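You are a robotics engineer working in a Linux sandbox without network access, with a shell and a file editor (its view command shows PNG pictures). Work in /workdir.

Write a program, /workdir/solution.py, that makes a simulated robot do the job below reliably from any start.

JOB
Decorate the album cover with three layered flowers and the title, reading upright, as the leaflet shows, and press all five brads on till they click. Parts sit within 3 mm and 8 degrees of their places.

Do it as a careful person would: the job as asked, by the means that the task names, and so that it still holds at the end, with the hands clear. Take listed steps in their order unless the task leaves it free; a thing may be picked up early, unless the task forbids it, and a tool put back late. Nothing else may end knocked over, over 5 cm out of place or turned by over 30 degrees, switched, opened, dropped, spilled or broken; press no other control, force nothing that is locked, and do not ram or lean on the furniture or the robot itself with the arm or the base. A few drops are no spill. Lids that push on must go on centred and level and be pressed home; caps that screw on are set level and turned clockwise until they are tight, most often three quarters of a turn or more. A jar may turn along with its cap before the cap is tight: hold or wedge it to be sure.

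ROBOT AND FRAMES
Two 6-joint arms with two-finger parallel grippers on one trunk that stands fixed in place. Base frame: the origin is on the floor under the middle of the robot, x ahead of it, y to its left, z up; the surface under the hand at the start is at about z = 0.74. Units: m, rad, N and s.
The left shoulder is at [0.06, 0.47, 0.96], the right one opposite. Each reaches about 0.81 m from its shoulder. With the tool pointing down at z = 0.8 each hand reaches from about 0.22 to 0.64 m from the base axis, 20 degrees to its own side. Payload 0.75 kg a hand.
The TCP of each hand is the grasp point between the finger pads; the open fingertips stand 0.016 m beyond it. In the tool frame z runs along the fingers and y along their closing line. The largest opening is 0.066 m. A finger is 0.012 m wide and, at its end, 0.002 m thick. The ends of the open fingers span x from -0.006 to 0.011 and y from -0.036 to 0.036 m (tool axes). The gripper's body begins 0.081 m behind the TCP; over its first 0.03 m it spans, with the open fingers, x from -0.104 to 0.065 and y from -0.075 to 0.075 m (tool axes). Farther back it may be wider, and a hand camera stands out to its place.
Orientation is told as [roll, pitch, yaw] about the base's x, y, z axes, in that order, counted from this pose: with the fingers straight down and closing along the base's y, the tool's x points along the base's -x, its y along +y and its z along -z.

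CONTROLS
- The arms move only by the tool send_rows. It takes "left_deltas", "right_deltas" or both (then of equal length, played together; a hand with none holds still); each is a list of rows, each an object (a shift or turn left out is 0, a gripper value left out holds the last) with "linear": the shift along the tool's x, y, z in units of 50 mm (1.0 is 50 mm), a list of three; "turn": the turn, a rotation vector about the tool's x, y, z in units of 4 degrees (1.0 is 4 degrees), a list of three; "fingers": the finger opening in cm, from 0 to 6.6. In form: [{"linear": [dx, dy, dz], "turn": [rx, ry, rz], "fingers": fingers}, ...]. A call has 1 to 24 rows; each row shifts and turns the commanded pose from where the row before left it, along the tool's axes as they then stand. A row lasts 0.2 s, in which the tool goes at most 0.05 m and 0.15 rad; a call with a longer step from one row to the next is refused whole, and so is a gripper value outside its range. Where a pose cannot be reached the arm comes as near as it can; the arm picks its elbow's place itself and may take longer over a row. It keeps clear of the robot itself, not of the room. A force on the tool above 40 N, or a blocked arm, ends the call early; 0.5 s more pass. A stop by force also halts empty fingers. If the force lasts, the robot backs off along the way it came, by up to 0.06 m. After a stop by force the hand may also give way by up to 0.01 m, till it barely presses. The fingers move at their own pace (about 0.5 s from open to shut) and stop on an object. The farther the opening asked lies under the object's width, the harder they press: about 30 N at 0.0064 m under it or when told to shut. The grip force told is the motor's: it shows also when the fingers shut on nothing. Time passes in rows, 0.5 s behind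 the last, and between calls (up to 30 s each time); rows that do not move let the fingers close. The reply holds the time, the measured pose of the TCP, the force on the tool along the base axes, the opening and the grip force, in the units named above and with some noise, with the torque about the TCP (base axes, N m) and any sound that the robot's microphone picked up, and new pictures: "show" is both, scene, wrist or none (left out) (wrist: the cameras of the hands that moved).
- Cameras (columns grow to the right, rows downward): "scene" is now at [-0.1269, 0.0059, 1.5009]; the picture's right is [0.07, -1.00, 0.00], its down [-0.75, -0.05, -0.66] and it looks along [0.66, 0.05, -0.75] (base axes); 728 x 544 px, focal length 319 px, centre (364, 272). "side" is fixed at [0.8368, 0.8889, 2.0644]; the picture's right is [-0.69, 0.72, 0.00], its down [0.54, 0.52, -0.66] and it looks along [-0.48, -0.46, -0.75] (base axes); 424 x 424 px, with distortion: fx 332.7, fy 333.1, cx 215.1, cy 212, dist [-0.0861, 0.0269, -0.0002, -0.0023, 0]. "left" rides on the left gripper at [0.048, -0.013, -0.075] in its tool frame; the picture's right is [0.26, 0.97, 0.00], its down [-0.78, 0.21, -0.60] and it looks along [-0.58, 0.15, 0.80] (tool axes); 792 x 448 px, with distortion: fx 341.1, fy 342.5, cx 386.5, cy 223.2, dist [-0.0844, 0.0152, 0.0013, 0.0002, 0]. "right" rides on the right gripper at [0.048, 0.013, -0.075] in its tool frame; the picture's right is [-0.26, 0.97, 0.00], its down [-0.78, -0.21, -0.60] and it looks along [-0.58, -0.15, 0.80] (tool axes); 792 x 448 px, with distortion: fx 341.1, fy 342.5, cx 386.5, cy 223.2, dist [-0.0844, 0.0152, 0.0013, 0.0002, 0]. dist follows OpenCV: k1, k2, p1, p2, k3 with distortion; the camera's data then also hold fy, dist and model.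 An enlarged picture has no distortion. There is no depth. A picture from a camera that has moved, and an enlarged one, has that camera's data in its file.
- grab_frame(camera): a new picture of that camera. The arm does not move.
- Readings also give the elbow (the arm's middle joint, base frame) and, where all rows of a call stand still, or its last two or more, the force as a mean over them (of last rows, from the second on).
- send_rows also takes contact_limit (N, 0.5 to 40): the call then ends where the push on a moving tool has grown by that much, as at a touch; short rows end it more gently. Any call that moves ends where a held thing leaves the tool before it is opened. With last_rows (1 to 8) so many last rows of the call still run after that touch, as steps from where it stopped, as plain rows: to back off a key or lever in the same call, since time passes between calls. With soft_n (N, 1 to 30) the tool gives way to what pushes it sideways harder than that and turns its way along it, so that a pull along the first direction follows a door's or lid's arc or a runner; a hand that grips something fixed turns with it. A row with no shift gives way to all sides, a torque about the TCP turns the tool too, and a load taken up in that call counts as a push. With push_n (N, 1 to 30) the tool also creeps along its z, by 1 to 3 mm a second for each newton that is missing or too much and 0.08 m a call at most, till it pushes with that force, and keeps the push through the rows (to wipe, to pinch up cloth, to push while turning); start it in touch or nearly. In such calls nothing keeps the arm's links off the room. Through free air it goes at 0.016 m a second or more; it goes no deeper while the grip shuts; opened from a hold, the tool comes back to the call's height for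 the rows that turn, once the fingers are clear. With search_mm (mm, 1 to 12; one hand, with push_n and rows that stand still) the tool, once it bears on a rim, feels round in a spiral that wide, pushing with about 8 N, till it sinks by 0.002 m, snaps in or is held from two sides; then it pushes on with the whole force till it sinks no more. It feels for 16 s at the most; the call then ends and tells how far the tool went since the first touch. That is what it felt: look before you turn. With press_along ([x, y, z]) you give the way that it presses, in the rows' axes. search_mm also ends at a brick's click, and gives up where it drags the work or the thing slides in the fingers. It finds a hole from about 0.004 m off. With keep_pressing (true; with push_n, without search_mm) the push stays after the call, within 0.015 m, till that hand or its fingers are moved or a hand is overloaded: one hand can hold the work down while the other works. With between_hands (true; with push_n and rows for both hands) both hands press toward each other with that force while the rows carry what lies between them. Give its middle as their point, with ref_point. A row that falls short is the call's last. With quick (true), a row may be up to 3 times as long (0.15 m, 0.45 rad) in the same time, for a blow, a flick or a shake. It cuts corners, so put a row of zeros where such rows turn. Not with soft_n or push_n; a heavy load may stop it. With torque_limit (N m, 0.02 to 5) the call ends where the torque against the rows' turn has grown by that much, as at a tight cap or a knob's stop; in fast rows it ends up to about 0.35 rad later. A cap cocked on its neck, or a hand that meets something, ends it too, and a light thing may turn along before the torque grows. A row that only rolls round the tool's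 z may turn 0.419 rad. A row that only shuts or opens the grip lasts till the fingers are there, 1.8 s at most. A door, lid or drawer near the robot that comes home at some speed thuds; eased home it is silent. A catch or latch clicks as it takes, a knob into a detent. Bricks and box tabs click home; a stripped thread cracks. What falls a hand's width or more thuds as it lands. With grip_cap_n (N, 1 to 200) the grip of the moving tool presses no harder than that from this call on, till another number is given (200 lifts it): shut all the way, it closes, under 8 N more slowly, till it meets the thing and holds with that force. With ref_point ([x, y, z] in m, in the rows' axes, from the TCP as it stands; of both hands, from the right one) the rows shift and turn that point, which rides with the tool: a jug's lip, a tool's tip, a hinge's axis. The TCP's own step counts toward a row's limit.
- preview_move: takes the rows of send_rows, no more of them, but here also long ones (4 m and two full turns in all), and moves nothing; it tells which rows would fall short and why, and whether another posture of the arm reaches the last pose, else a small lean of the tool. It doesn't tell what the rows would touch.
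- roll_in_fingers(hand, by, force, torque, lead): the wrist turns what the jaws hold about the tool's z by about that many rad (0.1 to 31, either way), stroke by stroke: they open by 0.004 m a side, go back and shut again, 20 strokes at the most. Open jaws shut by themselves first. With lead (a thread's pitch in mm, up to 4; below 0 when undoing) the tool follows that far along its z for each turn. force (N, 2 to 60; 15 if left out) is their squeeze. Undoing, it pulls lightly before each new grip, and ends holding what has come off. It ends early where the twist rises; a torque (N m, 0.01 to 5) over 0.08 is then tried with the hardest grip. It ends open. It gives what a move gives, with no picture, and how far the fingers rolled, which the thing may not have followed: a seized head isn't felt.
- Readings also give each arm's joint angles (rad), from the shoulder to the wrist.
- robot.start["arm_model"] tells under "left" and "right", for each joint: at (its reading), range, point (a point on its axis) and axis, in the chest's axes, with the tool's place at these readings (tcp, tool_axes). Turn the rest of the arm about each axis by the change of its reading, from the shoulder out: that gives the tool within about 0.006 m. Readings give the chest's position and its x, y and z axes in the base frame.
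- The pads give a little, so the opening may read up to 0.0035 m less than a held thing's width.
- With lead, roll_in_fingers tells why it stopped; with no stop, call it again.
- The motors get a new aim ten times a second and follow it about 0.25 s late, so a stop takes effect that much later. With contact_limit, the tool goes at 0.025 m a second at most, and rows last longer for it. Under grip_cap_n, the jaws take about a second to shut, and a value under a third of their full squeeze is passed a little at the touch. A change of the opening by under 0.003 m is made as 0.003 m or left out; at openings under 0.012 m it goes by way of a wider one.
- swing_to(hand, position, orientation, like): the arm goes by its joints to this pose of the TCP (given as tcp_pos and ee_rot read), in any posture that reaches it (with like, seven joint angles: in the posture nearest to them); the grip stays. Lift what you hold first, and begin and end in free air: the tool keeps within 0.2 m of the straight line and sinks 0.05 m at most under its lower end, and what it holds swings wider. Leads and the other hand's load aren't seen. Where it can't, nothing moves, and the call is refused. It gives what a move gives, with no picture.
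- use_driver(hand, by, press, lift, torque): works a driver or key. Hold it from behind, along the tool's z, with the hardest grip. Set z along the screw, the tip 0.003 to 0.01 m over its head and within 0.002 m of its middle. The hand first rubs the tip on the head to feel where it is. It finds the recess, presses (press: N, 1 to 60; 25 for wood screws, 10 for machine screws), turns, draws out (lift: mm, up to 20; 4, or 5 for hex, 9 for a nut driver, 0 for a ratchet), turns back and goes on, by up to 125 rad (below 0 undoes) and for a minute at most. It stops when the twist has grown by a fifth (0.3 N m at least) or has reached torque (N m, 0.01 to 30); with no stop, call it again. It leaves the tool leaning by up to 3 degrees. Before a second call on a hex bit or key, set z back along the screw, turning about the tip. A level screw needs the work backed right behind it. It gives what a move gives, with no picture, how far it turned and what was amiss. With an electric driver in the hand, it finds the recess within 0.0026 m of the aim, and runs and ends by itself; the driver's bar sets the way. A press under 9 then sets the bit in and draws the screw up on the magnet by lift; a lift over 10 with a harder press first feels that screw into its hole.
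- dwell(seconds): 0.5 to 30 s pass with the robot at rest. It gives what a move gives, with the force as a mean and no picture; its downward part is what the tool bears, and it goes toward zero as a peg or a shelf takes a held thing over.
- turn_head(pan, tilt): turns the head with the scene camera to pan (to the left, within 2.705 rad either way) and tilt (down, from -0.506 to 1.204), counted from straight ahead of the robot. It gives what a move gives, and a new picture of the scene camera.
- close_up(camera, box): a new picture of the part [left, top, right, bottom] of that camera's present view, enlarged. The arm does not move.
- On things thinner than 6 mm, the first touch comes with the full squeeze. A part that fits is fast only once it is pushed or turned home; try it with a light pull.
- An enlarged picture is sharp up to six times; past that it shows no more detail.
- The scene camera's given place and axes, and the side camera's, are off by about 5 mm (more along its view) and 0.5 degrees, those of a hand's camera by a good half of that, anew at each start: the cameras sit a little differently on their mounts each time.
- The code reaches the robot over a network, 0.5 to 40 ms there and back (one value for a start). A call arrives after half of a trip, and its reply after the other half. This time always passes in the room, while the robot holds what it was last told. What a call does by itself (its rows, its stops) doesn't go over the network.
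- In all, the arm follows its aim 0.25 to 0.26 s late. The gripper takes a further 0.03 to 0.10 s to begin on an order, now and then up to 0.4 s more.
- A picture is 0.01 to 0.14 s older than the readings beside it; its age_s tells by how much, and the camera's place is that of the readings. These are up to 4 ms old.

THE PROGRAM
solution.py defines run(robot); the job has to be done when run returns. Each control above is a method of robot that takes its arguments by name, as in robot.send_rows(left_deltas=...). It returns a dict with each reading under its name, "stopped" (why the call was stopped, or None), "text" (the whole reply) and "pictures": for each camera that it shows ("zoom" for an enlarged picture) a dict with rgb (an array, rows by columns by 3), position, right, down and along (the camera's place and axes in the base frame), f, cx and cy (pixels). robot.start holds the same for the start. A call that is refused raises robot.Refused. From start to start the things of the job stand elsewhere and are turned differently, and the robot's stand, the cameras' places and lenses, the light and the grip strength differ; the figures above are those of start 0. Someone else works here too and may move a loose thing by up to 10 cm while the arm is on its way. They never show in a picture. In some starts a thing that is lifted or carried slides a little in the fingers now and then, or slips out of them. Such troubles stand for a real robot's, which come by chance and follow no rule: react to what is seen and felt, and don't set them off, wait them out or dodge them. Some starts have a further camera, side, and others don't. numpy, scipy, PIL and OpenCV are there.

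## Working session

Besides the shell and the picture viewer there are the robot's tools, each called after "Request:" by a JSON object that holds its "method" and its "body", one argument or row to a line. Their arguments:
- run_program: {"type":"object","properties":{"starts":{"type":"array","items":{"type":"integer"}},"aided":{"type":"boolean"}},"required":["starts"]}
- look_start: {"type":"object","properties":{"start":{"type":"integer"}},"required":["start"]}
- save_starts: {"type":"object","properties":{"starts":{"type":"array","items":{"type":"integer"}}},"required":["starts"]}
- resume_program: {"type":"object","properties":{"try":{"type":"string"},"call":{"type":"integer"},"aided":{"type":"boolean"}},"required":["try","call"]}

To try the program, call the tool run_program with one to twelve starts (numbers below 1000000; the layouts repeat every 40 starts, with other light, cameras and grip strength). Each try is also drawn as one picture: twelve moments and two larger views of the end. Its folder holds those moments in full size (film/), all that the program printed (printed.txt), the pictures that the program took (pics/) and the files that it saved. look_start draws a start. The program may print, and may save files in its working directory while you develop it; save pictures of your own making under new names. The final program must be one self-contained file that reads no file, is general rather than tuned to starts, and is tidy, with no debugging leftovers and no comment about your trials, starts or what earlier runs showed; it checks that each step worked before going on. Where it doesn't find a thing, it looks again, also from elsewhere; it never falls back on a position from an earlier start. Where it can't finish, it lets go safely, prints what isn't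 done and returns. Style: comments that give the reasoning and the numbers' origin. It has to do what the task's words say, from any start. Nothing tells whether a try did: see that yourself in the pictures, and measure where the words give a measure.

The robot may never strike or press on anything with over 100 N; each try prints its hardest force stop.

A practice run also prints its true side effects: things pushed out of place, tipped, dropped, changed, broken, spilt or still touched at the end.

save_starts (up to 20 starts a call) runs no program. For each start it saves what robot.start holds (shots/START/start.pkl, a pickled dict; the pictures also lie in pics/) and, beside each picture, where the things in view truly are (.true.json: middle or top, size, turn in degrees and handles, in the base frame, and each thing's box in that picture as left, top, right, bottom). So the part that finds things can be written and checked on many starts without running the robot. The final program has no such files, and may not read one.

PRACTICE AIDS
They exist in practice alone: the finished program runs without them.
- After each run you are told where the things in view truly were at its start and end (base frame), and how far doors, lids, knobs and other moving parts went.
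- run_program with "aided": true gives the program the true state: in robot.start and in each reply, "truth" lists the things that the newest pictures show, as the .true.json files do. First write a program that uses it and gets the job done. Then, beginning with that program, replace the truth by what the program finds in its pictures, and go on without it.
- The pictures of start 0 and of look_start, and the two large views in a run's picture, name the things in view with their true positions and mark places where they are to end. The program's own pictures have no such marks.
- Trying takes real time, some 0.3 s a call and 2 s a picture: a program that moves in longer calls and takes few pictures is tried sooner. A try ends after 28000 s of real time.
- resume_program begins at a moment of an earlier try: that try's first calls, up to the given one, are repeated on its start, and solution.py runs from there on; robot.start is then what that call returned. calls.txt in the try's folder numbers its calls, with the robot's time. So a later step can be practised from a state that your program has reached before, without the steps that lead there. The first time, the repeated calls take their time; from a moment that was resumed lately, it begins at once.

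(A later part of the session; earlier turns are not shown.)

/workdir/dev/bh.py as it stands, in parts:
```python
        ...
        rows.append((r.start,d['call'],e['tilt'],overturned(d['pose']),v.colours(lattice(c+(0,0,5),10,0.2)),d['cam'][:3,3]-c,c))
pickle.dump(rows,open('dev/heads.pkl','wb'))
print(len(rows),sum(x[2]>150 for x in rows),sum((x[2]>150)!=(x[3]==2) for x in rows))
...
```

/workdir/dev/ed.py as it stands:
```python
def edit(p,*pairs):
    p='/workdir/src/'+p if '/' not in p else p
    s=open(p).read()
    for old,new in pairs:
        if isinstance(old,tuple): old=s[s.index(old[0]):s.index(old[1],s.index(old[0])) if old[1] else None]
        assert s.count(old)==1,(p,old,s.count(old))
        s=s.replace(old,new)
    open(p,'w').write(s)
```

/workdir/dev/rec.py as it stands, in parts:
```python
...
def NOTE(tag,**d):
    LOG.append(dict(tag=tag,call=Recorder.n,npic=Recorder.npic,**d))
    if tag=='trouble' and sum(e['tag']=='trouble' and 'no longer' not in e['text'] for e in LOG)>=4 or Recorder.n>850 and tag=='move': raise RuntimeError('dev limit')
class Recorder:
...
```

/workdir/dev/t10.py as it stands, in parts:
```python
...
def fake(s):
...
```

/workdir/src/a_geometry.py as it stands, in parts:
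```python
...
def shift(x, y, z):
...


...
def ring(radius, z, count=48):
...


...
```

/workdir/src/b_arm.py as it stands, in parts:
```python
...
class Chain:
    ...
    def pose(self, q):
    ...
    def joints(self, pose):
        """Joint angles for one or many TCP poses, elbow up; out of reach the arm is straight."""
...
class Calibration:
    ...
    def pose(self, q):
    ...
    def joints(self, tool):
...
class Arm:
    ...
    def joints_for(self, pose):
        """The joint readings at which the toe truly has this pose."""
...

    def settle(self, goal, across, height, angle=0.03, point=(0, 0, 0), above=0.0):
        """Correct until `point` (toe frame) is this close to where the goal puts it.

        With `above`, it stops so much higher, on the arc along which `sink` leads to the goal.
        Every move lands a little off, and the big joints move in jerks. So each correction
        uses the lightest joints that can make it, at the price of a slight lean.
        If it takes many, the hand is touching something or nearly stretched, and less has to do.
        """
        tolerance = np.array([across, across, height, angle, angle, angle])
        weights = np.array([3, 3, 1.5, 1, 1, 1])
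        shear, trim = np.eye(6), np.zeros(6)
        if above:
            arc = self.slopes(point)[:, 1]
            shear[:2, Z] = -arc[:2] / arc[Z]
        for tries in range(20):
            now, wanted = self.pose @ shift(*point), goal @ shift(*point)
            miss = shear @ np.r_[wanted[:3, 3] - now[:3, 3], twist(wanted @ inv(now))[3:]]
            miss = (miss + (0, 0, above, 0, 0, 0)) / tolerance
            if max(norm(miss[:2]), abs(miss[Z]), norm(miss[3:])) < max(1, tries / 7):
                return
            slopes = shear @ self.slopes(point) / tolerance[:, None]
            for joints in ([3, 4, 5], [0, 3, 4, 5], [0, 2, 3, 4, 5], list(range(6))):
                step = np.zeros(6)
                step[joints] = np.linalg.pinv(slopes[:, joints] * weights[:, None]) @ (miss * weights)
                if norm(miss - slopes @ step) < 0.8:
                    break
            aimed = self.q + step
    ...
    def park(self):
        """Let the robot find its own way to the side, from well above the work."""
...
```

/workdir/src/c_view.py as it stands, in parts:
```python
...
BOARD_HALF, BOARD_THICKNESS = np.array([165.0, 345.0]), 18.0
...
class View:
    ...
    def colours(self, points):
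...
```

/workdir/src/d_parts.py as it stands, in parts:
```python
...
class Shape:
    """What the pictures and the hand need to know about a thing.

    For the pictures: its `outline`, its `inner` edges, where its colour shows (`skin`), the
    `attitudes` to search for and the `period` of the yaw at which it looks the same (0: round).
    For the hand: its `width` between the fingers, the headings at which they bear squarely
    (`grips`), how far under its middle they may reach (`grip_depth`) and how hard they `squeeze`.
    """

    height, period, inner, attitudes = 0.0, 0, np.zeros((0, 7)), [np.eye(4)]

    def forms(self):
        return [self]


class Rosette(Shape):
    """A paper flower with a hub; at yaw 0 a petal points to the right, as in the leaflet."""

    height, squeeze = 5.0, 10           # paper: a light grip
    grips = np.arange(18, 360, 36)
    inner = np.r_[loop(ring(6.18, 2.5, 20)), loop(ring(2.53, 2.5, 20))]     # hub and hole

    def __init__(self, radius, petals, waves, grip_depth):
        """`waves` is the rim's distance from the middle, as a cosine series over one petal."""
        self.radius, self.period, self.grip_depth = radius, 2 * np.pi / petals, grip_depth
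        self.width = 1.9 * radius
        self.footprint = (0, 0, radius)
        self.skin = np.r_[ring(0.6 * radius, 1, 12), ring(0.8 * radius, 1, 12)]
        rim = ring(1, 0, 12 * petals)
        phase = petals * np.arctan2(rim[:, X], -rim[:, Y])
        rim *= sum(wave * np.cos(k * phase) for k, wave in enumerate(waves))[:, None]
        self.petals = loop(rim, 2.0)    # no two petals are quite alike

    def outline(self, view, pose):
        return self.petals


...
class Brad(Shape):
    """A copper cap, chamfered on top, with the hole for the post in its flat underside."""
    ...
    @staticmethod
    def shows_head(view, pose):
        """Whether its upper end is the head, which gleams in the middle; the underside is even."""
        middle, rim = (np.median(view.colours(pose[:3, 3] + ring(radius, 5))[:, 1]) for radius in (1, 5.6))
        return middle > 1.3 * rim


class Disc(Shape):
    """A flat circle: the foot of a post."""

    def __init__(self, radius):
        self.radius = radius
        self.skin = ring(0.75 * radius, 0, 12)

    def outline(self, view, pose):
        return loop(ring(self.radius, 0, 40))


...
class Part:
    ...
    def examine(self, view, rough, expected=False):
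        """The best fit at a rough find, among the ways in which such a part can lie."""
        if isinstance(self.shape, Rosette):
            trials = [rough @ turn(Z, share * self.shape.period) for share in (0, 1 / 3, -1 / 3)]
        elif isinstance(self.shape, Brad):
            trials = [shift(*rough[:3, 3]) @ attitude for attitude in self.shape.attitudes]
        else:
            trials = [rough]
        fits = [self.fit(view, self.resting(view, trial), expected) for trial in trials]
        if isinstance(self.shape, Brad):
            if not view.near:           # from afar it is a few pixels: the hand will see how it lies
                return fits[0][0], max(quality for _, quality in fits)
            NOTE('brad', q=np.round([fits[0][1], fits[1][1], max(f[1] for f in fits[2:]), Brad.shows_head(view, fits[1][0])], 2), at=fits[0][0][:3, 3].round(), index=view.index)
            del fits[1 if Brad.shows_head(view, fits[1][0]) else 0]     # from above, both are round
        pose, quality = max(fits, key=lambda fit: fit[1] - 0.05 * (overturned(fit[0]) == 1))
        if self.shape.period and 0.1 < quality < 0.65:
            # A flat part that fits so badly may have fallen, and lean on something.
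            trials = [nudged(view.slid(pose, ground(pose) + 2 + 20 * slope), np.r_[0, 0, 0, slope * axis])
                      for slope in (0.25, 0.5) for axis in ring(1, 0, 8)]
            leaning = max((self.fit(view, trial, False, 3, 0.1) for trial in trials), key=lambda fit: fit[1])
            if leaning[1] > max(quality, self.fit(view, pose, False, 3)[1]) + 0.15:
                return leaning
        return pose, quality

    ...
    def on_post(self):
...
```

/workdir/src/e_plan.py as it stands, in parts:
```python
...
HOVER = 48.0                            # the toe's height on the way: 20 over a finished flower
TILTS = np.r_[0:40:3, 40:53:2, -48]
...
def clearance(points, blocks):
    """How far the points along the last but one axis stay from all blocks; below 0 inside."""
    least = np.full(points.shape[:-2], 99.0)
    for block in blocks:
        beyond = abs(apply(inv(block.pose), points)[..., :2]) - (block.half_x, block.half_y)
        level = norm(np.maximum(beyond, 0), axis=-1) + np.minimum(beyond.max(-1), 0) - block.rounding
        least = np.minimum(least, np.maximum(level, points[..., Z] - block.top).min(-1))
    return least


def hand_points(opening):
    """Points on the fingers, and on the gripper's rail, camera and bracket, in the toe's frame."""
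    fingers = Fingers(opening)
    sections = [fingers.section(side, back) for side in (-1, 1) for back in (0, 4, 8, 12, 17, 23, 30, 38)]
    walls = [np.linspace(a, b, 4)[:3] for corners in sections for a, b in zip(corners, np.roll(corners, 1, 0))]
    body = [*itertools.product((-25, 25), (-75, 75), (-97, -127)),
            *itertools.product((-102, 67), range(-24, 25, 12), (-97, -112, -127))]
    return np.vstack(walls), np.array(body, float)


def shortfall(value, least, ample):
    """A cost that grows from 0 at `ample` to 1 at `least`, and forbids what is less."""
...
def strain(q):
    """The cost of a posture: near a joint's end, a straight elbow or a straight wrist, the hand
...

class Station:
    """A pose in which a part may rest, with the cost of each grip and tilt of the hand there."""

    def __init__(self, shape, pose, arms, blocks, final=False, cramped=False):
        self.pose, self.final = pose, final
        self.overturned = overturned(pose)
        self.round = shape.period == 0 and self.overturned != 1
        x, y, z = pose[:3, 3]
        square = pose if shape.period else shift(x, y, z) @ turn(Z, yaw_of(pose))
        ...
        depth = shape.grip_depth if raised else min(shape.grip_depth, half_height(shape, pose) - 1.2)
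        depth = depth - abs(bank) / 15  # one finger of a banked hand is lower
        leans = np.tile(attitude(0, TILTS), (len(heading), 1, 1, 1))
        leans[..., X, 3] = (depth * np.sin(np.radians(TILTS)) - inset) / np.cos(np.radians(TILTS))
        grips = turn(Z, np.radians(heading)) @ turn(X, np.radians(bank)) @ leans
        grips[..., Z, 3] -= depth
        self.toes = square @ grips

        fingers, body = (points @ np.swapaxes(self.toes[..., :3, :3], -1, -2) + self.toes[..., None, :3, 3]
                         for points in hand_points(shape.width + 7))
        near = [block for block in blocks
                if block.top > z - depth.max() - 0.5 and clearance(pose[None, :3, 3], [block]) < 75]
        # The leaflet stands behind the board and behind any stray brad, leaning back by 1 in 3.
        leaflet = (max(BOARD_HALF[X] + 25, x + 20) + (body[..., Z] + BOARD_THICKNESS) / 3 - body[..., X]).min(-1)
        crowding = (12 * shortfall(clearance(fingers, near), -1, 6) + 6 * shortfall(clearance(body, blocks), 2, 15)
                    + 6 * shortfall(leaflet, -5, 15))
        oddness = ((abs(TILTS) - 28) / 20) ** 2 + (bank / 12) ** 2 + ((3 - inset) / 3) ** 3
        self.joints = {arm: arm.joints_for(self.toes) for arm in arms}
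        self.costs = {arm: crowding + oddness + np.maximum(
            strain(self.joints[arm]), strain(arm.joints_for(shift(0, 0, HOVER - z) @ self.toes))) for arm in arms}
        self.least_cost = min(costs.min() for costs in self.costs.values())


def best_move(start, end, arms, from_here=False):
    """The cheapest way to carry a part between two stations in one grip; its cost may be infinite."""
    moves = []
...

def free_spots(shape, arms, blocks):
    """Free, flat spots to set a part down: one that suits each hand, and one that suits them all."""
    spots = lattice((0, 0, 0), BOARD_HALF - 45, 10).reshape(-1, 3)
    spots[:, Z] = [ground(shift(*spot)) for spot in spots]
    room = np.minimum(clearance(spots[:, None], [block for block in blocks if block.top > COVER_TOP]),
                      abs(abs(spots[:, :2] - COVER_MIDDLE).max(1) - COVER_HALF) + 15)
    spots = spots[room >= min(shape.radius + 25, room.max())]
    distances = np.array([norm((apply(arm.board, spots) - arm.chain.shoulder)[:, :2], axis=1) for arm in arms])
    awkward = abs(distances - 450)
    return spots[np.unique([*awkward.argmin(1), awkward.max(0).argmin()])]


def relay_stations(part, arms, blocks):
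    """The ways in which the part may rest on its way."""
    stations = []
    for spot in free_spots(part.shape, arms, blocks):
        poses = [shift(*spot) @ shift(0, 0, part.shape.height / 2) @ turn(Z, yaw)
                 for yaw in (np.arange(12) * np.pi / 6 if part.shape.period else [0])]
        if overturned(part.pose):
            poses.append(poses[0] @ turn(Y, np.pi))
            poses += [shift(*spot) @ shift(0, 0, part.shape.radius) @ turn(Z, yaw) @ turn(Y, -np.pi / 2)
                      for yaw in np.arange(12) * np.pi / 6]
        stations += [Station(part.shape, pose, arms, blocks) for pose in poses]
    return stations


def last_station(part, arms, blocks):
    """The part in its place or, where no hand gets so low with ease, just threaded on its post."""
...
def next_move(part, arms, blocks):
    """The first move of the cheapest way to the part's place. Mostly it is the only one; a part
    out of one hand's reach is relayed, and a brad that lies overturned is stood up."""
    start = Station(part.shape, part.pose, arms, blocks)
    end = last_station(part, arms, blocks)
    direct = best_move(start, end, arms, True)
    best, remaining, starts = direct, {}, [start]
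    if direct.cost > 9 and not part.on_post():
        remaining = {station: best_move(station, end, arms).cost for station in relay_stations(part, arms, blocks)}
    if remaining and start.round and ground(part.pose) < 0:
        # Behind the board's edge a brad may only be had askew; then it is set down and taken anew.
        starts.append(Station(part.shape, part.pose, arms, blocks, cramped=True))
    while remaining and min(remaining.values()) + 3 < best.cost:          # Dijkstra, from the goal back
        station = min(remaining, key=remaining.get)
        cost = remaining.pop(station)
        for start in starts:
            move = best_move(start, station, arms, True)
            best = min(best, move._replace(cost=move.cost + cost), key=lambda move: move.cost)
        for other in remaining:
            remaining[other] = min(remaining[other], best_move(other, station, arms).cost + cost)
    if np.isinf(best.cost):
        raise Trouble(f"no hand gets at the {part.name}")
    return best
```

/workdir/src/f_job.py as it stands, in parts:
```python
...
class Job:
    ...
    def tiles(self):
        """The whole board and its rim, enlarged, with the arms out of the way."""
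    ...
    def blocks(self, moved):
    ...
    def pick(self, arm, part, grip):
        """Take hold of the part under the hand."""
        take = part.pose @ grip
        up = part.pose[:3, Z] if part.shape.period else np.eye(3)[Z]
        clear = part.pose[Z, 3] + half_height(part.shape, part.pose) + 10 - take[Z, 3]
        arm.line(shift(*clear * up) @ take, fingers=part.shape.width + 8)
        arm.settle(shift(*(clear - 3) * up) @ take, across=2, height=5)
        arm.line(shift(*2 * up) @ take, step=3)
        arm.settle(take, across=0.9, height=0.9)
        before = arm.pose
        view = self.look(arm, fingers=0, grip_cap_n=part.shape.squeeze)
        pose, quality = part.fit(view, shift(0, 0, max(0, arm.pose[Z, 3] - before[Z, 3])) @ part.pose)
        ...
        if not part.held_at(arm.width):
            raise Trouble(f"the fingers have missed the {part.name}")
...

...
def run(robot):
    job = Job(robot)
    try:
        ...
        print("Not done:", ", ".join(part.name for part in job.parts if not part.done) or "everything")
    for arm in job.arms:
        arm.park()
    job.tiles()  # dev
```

View /workdir/view/a.png

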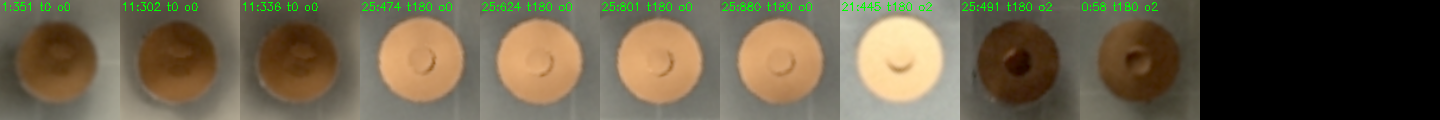

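```bash
cd /workdir; python dev/tl.py 016_start28 50 73 -f | grep -v "look\|brad  q" | cut -c1-150 | head -14; python - <<'E'
import sys; sys.path.insert(0,'dev')
from ed import edit
edit('d_parts.py',
(('    def shows_head(','\n\nclass Disc'),'''    def shows_hole(view, pose):
        """Whether its upper end is darkest within the hole's circle; the head is so toward its rim."""
        shades = [view.colours(pose[:3, 3] + ring(radius, 5)).mean(1) + 10 for radius in (1.2, 1.7, 2.2, 3.2)]
        return np.percentile(np.min(shades[:3], 0), 5) < 0.96 * np.percentile(shades[3], 5)
'''),
('Brad.shows_head(view, fits[1][0])], 2)','Brad.shows_hole(view, fits[1][0])], 2)'),
('del fits[1 if Brad.shows_head(view, fits[1][0]) else 0]','del fits[0 if Brad.shows_hole(view, fits[1][0]) else 1]'),
('''    For the hand: its `width` between the fingers, the headings at which they bear squarely
    (`grips`), how far under its middle they may reach (`grip_depth`) and how hard they `squeeze`.
''','''    For the hand: its `width` between the fingers, the headings at which they may take it (`grips`,
    with their `grip_costs`), how far under its middle they may reach (`grip_depth`) and how hard
    they `squeeze`.
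'''),
('''[np.eye(4)]

    def forms''','''[np.eye(4)]
    grip_costs = 0

    def forms'''),
('''    grips = np.arange(18, 360, 36)
''','''    grips = np.arange(6, 360, 12)
    grip_costs = 1.5 * (grips[:, None] % 36 != 18)      # it lies flat against the pads every 36 degrees
'''))
edit('e_plan.py',('+ ((3 - inset) / 3) ** 3','+ ((3 - inset) / 3) ** 3 + shape.grip_costs'))
from env import *
rows=pickle.load(open('dev/heads.pkl','rb'))
def at(im,r): p=ring(r,0)[:,:2]/.2+50; return cv2.remap(im,np.float32(p[None,:,::-1]),None,cv2.INTER_LINEAR)[0].mean(1)+10
f=lambda im:np.percentile(np.min([at(im,r) for r in(1.2,1.7,2.2)],0),5)/np.percentile(at(im,3.2),5)
print(sorted(f(x[4]) for x in rows if x[2]>150)[-3:],sorted(f(x[4]) for x in rows if x[2]<30)[:3])
E
python dev/t10.py 22 3 30
```

```text
50 found  pic 20 pose[ 172.9 -230.   -13.    -0. ] quality 0.74 lean 0.00 free z-8.8 q0.79 TRUE[ 173. -230.  -13.] 134.0 t0
51 line 3 [ 173.8 -229.5   -1.4] step [  6  67  19   5 -89  -2] miss [ 1  8 -5  0  5 -4] lag [  2 -13   2   2  -5   0] w 22.0
52 line 4 [ 175.3 -229.1   -9.4] step [ -1  20   4   2 -30   0] miss [ 0 -5 -3  4  6 -4] lag [-2 -1  0 -2 -7  5] w 22.0
53 settle 1 [ 176.4 -230.   -11.8] step [  0   0  22  -3 -30   3] miss [  0   1 -13  -4  11  -2] lag [  1 -31  10   1 -12   6] w 22.0
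54 settle 1 [ 176.9 -230.   -12.7] step [  1   0  12   4 -11   2] miss [-1 -1 -6 -5  0  9] lag [  2 -30   7   8  -4  -5] w 22.0
55 settle 1 [ 177.1 -229.8  -12.8] step [  1   0   7   5  -2 -10] miss [ -2  -3   2   4 -11   1] lag [  4 -27   1   0   7  -7] w 22.0
56 settle 1 [ 176.9 -230.   -12.7] step [ 2  0  6 -3  1 -2] miss [-2 -1 -5  1 -1  1] lag [  6 -28   7  -3   7  -8] w 22.2
57 settle 1 [ 176.9 -230.   -12.6] step [ 2  0  7 -1 -2 -1] miss [-2  0 -7  1  2  1] lag [  7 -29  11  -4  -2  -8] w 22.2
58 settle 1 [ 176.9 -230.   -12.6] step [ 2  0  7 -1 -2 -1] miss [-2  0 -8  1  3  0] lag [  7 -29  14  -4  -4  -7] w 22.2
59 settle 1 [ 177.  -230.   -12.6] step [ 2  0  7 -1 -2  0] miss [-2 -1 -4  0 -2  0] lag [  8 -27  12  -3   0  -3] w 22.0
60 settle 1 [ 177.  -230.   -12.6] step [ 2  0  7  0 -2  0] miss [-2  0 -7  0  2  0] lag [  8 -28  17  -1  -4  -5] w 22.0
61 settle 1 [ 177.  -230.1  -12.6] step [ 2  0  7  0 -2  0] miss [-2 -1 -4  0 -2  0] lag [  9 -27  14  -1   0  -5] w 22.0
62 settle 1 [ 177.  -230.1  -12.6] step [ 2  0  7  1 -2 -1] miss [-2  0 -7 -1  2  1] lag [  9 -28  17   1  -4  -7] w 22.0
63 settle 1 [ 177.  -230.1  -12.6] step [ 2  0  7  1 -2 -1] miss [-2 -1 -6 -1  0  1] lag [ 10 -27  15   2  -2  -7] w 22.0
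[np.float32(0.7961373), np.float32(0.79806924), np.float32(0.7987092)] [np.float32(1.0581012), np.float32(1.075412), np.float32(1.078678)]
start 22 [565.  30.]
  large yellow rosette  [-100.   265.    14.5] | 20.4 l (-42, 36, 0)>(-42, 36, 0) 8.0s z5.5
  large red rosette     [-10.  265.   14.5] no hand gets at the large red rosette
  medium orange rosette [-10.  175.   14.5] | 12.5 l (-54, 40, 0)>(-54, 40, 0) 9.7s z10.5
  medium pink rosette   [ 80.  175.   14.5] | 34.3 l (18, 33, 0)>(18, 33, 0) 8.6s[-120.  100.] | 29.8 r (42, 48, 0)>(42, 48, 0) 9.8s z19.5
  small white rosette   [  80.  -250.    14.5] | 18.3 r (18, 36, 0)>(48, 36, 0) 7.5s[-120.   90.] | 8.5 l (12, 40, 0)>(-18, 40, 0) 0.4s z15.5
  small yellow rosette  [-100.  -250.    14.5] | 28.6 r (42, 48, 0)>(42, 48, 0) 7.3s z15.5
  small teal rosette    [ -10.  -250.    14.5] | 13.2 r (-54, 36, 0)>(66, 36, 0) 7.2s[-120.   90.] | 4.5 l (66, 21, 0)>(-54, 21, 0) 0.4s z15.5
  brad 2                [-153. -236.    5.] | 20.6 r (110, 48, 0)>(40, 48, 0) 1.1s z23.0
start 3 [515. -70.]
  large yellow rosette  [-100.   265.    14.5] | 22.7 l (-54, 42, 0)>(-54, 42, 0) 5.0s[40. 20.] | 8.7 r (54, 36, 0)>(54, 36, 0) 0.4s z5.5
  large red rosette     [-10.  265.   14.5] no hand gets at the large red rosette
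start 30 [ 515. -120.]
  large red rosette     [-10.  265.   14.5] no hand gets at the large red rosette
```

```bash
cd /workdir; python - <<'E'
import sys; sys.path.insert(0,'dev')
from ed import edit
edit('e_plan.py',
(('\n        fingers, body = (points','        self.least_cost'),'''        self.joints = {arm: arm.joints_for(self.toes) for arm in arms}
        oddness = ((abs(TILTS) - 28) / 20) ** 2 + (bank / 12) ** 2 + ((3 - inset) / 3) ** 3 + shape.grip_costs
        hovering = shift(0, 0, HOVER - z) @ self.toes
        costs = oddness + [np.maximum(strain(self.joints[arm]), strain(arm.joints_for(hovering))) for arm in arms]
        reached = np.isfinite(costs).any(0)
        costs[:, reached] += crowding(self.toes[reached], shape, pose, blocks)
        self.costs = dict(zip(arms, costs))
'''),
('min(costs.min() for costs in self.costs.values())','costs.min()'),
('class Station:','''def crowding(toes, shape, pose, blocks):
    """The cost of the open hand's nearness to other things, for these ways to take a part."""
    fingers, body = (points @ np.swapaxes(toes[:, :3, :3], 1, 2) + toes[:, None, :3, 3]
                     for points in hand_points(shape.width + 7))
    gaps = [(clearance(pose[None, :3, 3], [block]), block) for block in blocks]
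    lowest = toes[:, Z, 3].min(initial=np.inf)
    by_fingers = clearance(fingers, [block for gap, block in gaps if gap < 75 and block.top > lowest - 0.5])
    by_body = clearance(body, [block for gap, block in gaps if gap < 180])
    # The leaflet stands behind the board and behind any stray brad, leaning back by 1 in 3.
    leaflet = max(BOARD_HALF[X] + 25, pose[X, 3] + 20) + (body[..., Z] + BOARD_THICKNESS) / 3
    return (12 * shortfall(by_fingers, -1, 6) + 6 * shortfall(by_body, 2, 15)
            + 6 * shortfall((leaflet - body[..., X]).min(-1), -5, 15))


class Station:'''),
('''def free_spots(shape, arms, blocks):
''','''def free_spots(shape, arms, blocks, margin=25):
'''),
('min(shape.radius + 25, room.max())','min(shape.radius + margin, room.max())'),
('''    for spot in free_spots(part.shape, arms, blocks):
''','''    spots = np.vstack([free_spots(part.shape, arms, blocks, margin) for margin in (25, 12)])
    for spot in np.unique(spots, axis=0):
'''))
E
python dev/t10.py 22 3 30; python - <<'E'
import sys; sys.path.insert(0,'dev')
from t10 import *
import cProfile,pstats
J=fake(22); p=J.parts[1]; J.parts[0].pose=J.parts[0].place
print([free_spots(p.shape,J.arms,J.blocks(p),m).tolist() for m in (25,18,12)])
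cProfile.run('next_move(p,J.arms,J.blocks(p))','/tmp/p'); pstats.Stats('/tmp/p').sort_stats('tottime').print_stats(6)
E
```

```text
start 22 [565.  30.]
  large yellow rosette  [-100.   265.    14.5] | 15.3 l (126, 24, 0)>(-174, 24, 0) 8.8s[-70. 300.] | 12.0 l (42, 39, 0)>(-18, 39, 0) 7.2s z5.5
  large red rosette     [-10.  265.   14.5] | 29.8 l (-54, 33, 0)>(-84, 33, 0) 7.2s[-120. -120.] | 22.6 r (12, 48, 0)>(42, 48, 0) 6.9s z19.5
  medium orange rosette [-10.  175.   14.5] | 12.5 l (-54, 40, 0)>(-54, 40, 0) 11.4s z10.5
  medium pink rosette   [ 80.  175.   14.5] | 27.1 l (18, 36, 0)>(-12, 36, 0) 11.4s[-40. -30.] | 22.0 r (12, 48, 0)>(42, 48, 0) 11.5s z19.5
  small white rosette   [  80.  -250.    14.5] | 12.0 r (54, 33, 0)>(54, 33, 0) 11.5s[-50. -30.] | 8.3 l (-18, 40, 0)>(-18, 40, 0) 0.1s z15.5
  small yellow rosette  [-100.  -250.    14.5] | 28.5 r (42, 48, 0)>(42, 48, 0) 7.8s z15.5
  brad 2                [-153. -236.    5.] | 20.6 r (110, 48, 0)>(40, 48, 0) 1.2s z23.0
start 3 [515. -70.]
start 30 [ 515. -120.]
[[[-20.0, -160.0, 0.0], [40.0, -30.0, 3.0]], [[-120.0, 100.0, 0.0], [-70.0, -300.0, 0.0], [-60.0, 300.0, 0.0]], [[-120.0, -300.0, 0.0], [-120.0, -120.0, 0.0], [-70.0, 300.0, 0.0]]]
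Thu Dec 24 06:10:15 2026    /tmp/p

         615633 function calls (615625 primitive calls) in 8.542 seconds

   Ordered by: internal time
   List reduced from 199 to 6 due to restriction <6>

   ncalls  tottime  percall  cumtime  percall filename:lineno(function)
    34954    3.883    0.000    3.883    0.000 {method 'reduce' of 'numpy.ufunc' objects}
     6811    1.417    0.000    1.419    0.000 /workdir/src/a_geometry.py:55(apply)
     3341    1.172    0.000    7.395    0.002 /workdir/src/e_plan.py:33(clearance)
    15535    0.485    0.000    0.485    0.000 {built-in method builtins.abs}
     1591    0.362    0.000    0.508    0.000 /workdir/src/e_plan.py:115(best_move)
```

```bash
cd /workdir; python - <<'E'
import sys; sys.path.insert(0,'dev')
from ed import edit
edit('e_plan.py',
(('    least = np.full(points','def hand_points'),'''    least = np.full(points.shape[:-2], 99.0)
    coordinates = np.ascontiguousarray(np.moveaxis(points, -1, 0))
    for block in blocks:
        x, y = (abs(np.tensordot(axis[:3], coordinates, 1) + axis[3]) - half
                for axis, half in zip(inv(block.pose), (block.half_x, block.half_y)))
        level = np.where((x > 0) & (y > 0), np.sqrt(x * x + y * y), np.maximum(x, y)) - block.rounding
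        least = np.minimum(least, np.maximum(level, coordinates[Z] - block.top).min(-1))
    return least


'''),
('''    return (12 * shortfall(by_fingers, -1, 6) + 6 * shortfall(by_body, 2, 15)
            + 6''','''    return (12 * shortfall(by_fingers, -1, 6) + 6 * shortfall(by_fingers, -1, 1)
            + 6 * shortfall(by_body, 2, 15) + 6'''),
(('    start = Station(part.shape, part.pose, arms, blocks)\n    end = last','    while remaining'),'''    starts, end = [Station(part.shape, part.pose, arms, blocks)], last_station(part, arms, blocks)
    if starts[0].round and starts[0].least_cost > 6 and not part.on_post():
        # Close to an edge a brad may only be had askew; then it is set down and taken anew.
        starts.append(Station(part.shape, part.pose, arms, blocks, cramped=True))
    best, remaining = best_move(starts[0], end, arms, True), {}
    if best.cost > min(start.least_cost for start in starts) + end.least_cost + 8 and not part.on_post():
        remaining = {station: best_move(station, end, arms).cost for station in relay_stations(part, arms, blocks)}
'''))
edit('b_arm.py',
('point=(0, 0, 0), above=0.0):','point=(0, 0, 0), above=0.0, patience=7):'),
('        If it takes many, the hand is touching something or nearly stretched, and less has to do.\n',
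 '        If it takes more than `patience` of them, the hand is touching something or nearly\n        stretched, and less and less has to do.\n'),
('max(1, tries / 7)','max(1, tries / patience)'))
edit('f_job.py',('arm.settle(take, across=0.9, height=0.9)','arm.settle(take, across=0.9, height=0.9, patience=4)'),
('''    for arm in job.arms:
        arm.park()
    job.tiles()  # dev
''','''    for arm in job.arms:
        try:
            arm.park()
        except Trouble as trouble:
            print(f"Not parked: {trouble}.")
    job.tiles()  # dev
'''))
edit('/workdir/dev/rec.py',(">=4 or Recorder.n>850",">=8 or Recorder.n>1000"))
E
time python dev/t10.py $(seq 0 39) | cut -c1-170 | grep -v "^start" | wc -l;  python dev/t10.py 22 21 38 33| cut -c1-170; python dev/build.py rec.py
```

```text
19
start 22 [565.  30.]
  large yellow rosette  [-100.   265.    14.5] | 15.3 l (126, 24, 0)>(-174, 24, 0) 2.7s[-70. 300.] | 12.0 l (42, 39, 0)>(-18, 39, 0) 0.1s z5.5
  large red rosette     [-10.  265.   14.5] | 29.8 l (-54, 33, 0)>(-84, 33, 0) 3.1s[-120. -120.] | 22.6 r (12, 48, 0)>(42, 48, 0) 2.2s z19.5
  medium orange rosette [-10.  175.   14.5] | 12.5 l (-54, 40, 0)>(-54, 40, 0) 0.1s z10.5
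  medium pink rosette   [ 80.  175.   14.5] | 27.1 l (18, 36, 0)>(-12, 36, 0) 3.5s[-40. -30.] | 22.0 r (12, 48, 0)>(42, 48, 0) 2.7s z19.5
  small white rosette   [  80.  -250.    14.5] | 12.0 r (54, 33, 0)>(54, 33, 0) 3.4s[-50. -30.] | 8.3 l (-18, 40, 0)>(-18, 40, 0) 0.1s z15.5
  small yellow rosette  [-100.  -250.    14.5] | 28.5 r (42, 48, 0)>(42, 48, 0) 2.0s z15.5
  brad 2                [-153. -236.    5.] | 20.6 r (110, 48, 0)>(40, 48, 0) 0.1s z23.0
start 21 [465. -20.]
  brad 1                [ 182. -275.  -13.] | 19.9 r (0, 15, 0)>(-20, 15, 0) 2.0s[  20. -300.] | 14.3 r (130, 40, 0)>(120, -48, 0) 1.7s[  20. -300.] | 9.2 r (120, 40, 0)>
  brad 4                [180. -72. -13.] | 26.8 r (10, 29, -10)>(30, 30, 0) 0.7s[-120.   70.] | 3.2 r (30, 30, 0)>(20, 30, 0) 0.1s z12.0
start 38 [465. -20.]
  brad 3                [182. -72. -13.] | 25.0 r (10, 29, -10)>(30, 30, 0) 0.7s[-120.   70.] | 3.2 r (30, 30, 0)>(30, 30, 0) 0.1s z23.0
start 33 [415. -20.]
  brad 2                [ 173. -129.  -13.] | 22.2 r (10, 15, -10)>(50, 15, 0) 0.9s[-120.   70.] | 3.8 r (100, 27, 0)>(80, 27, 0) 0.1s z23.0
real	6m55.954s
user	6m55.772s
sys	0m1.221s
```

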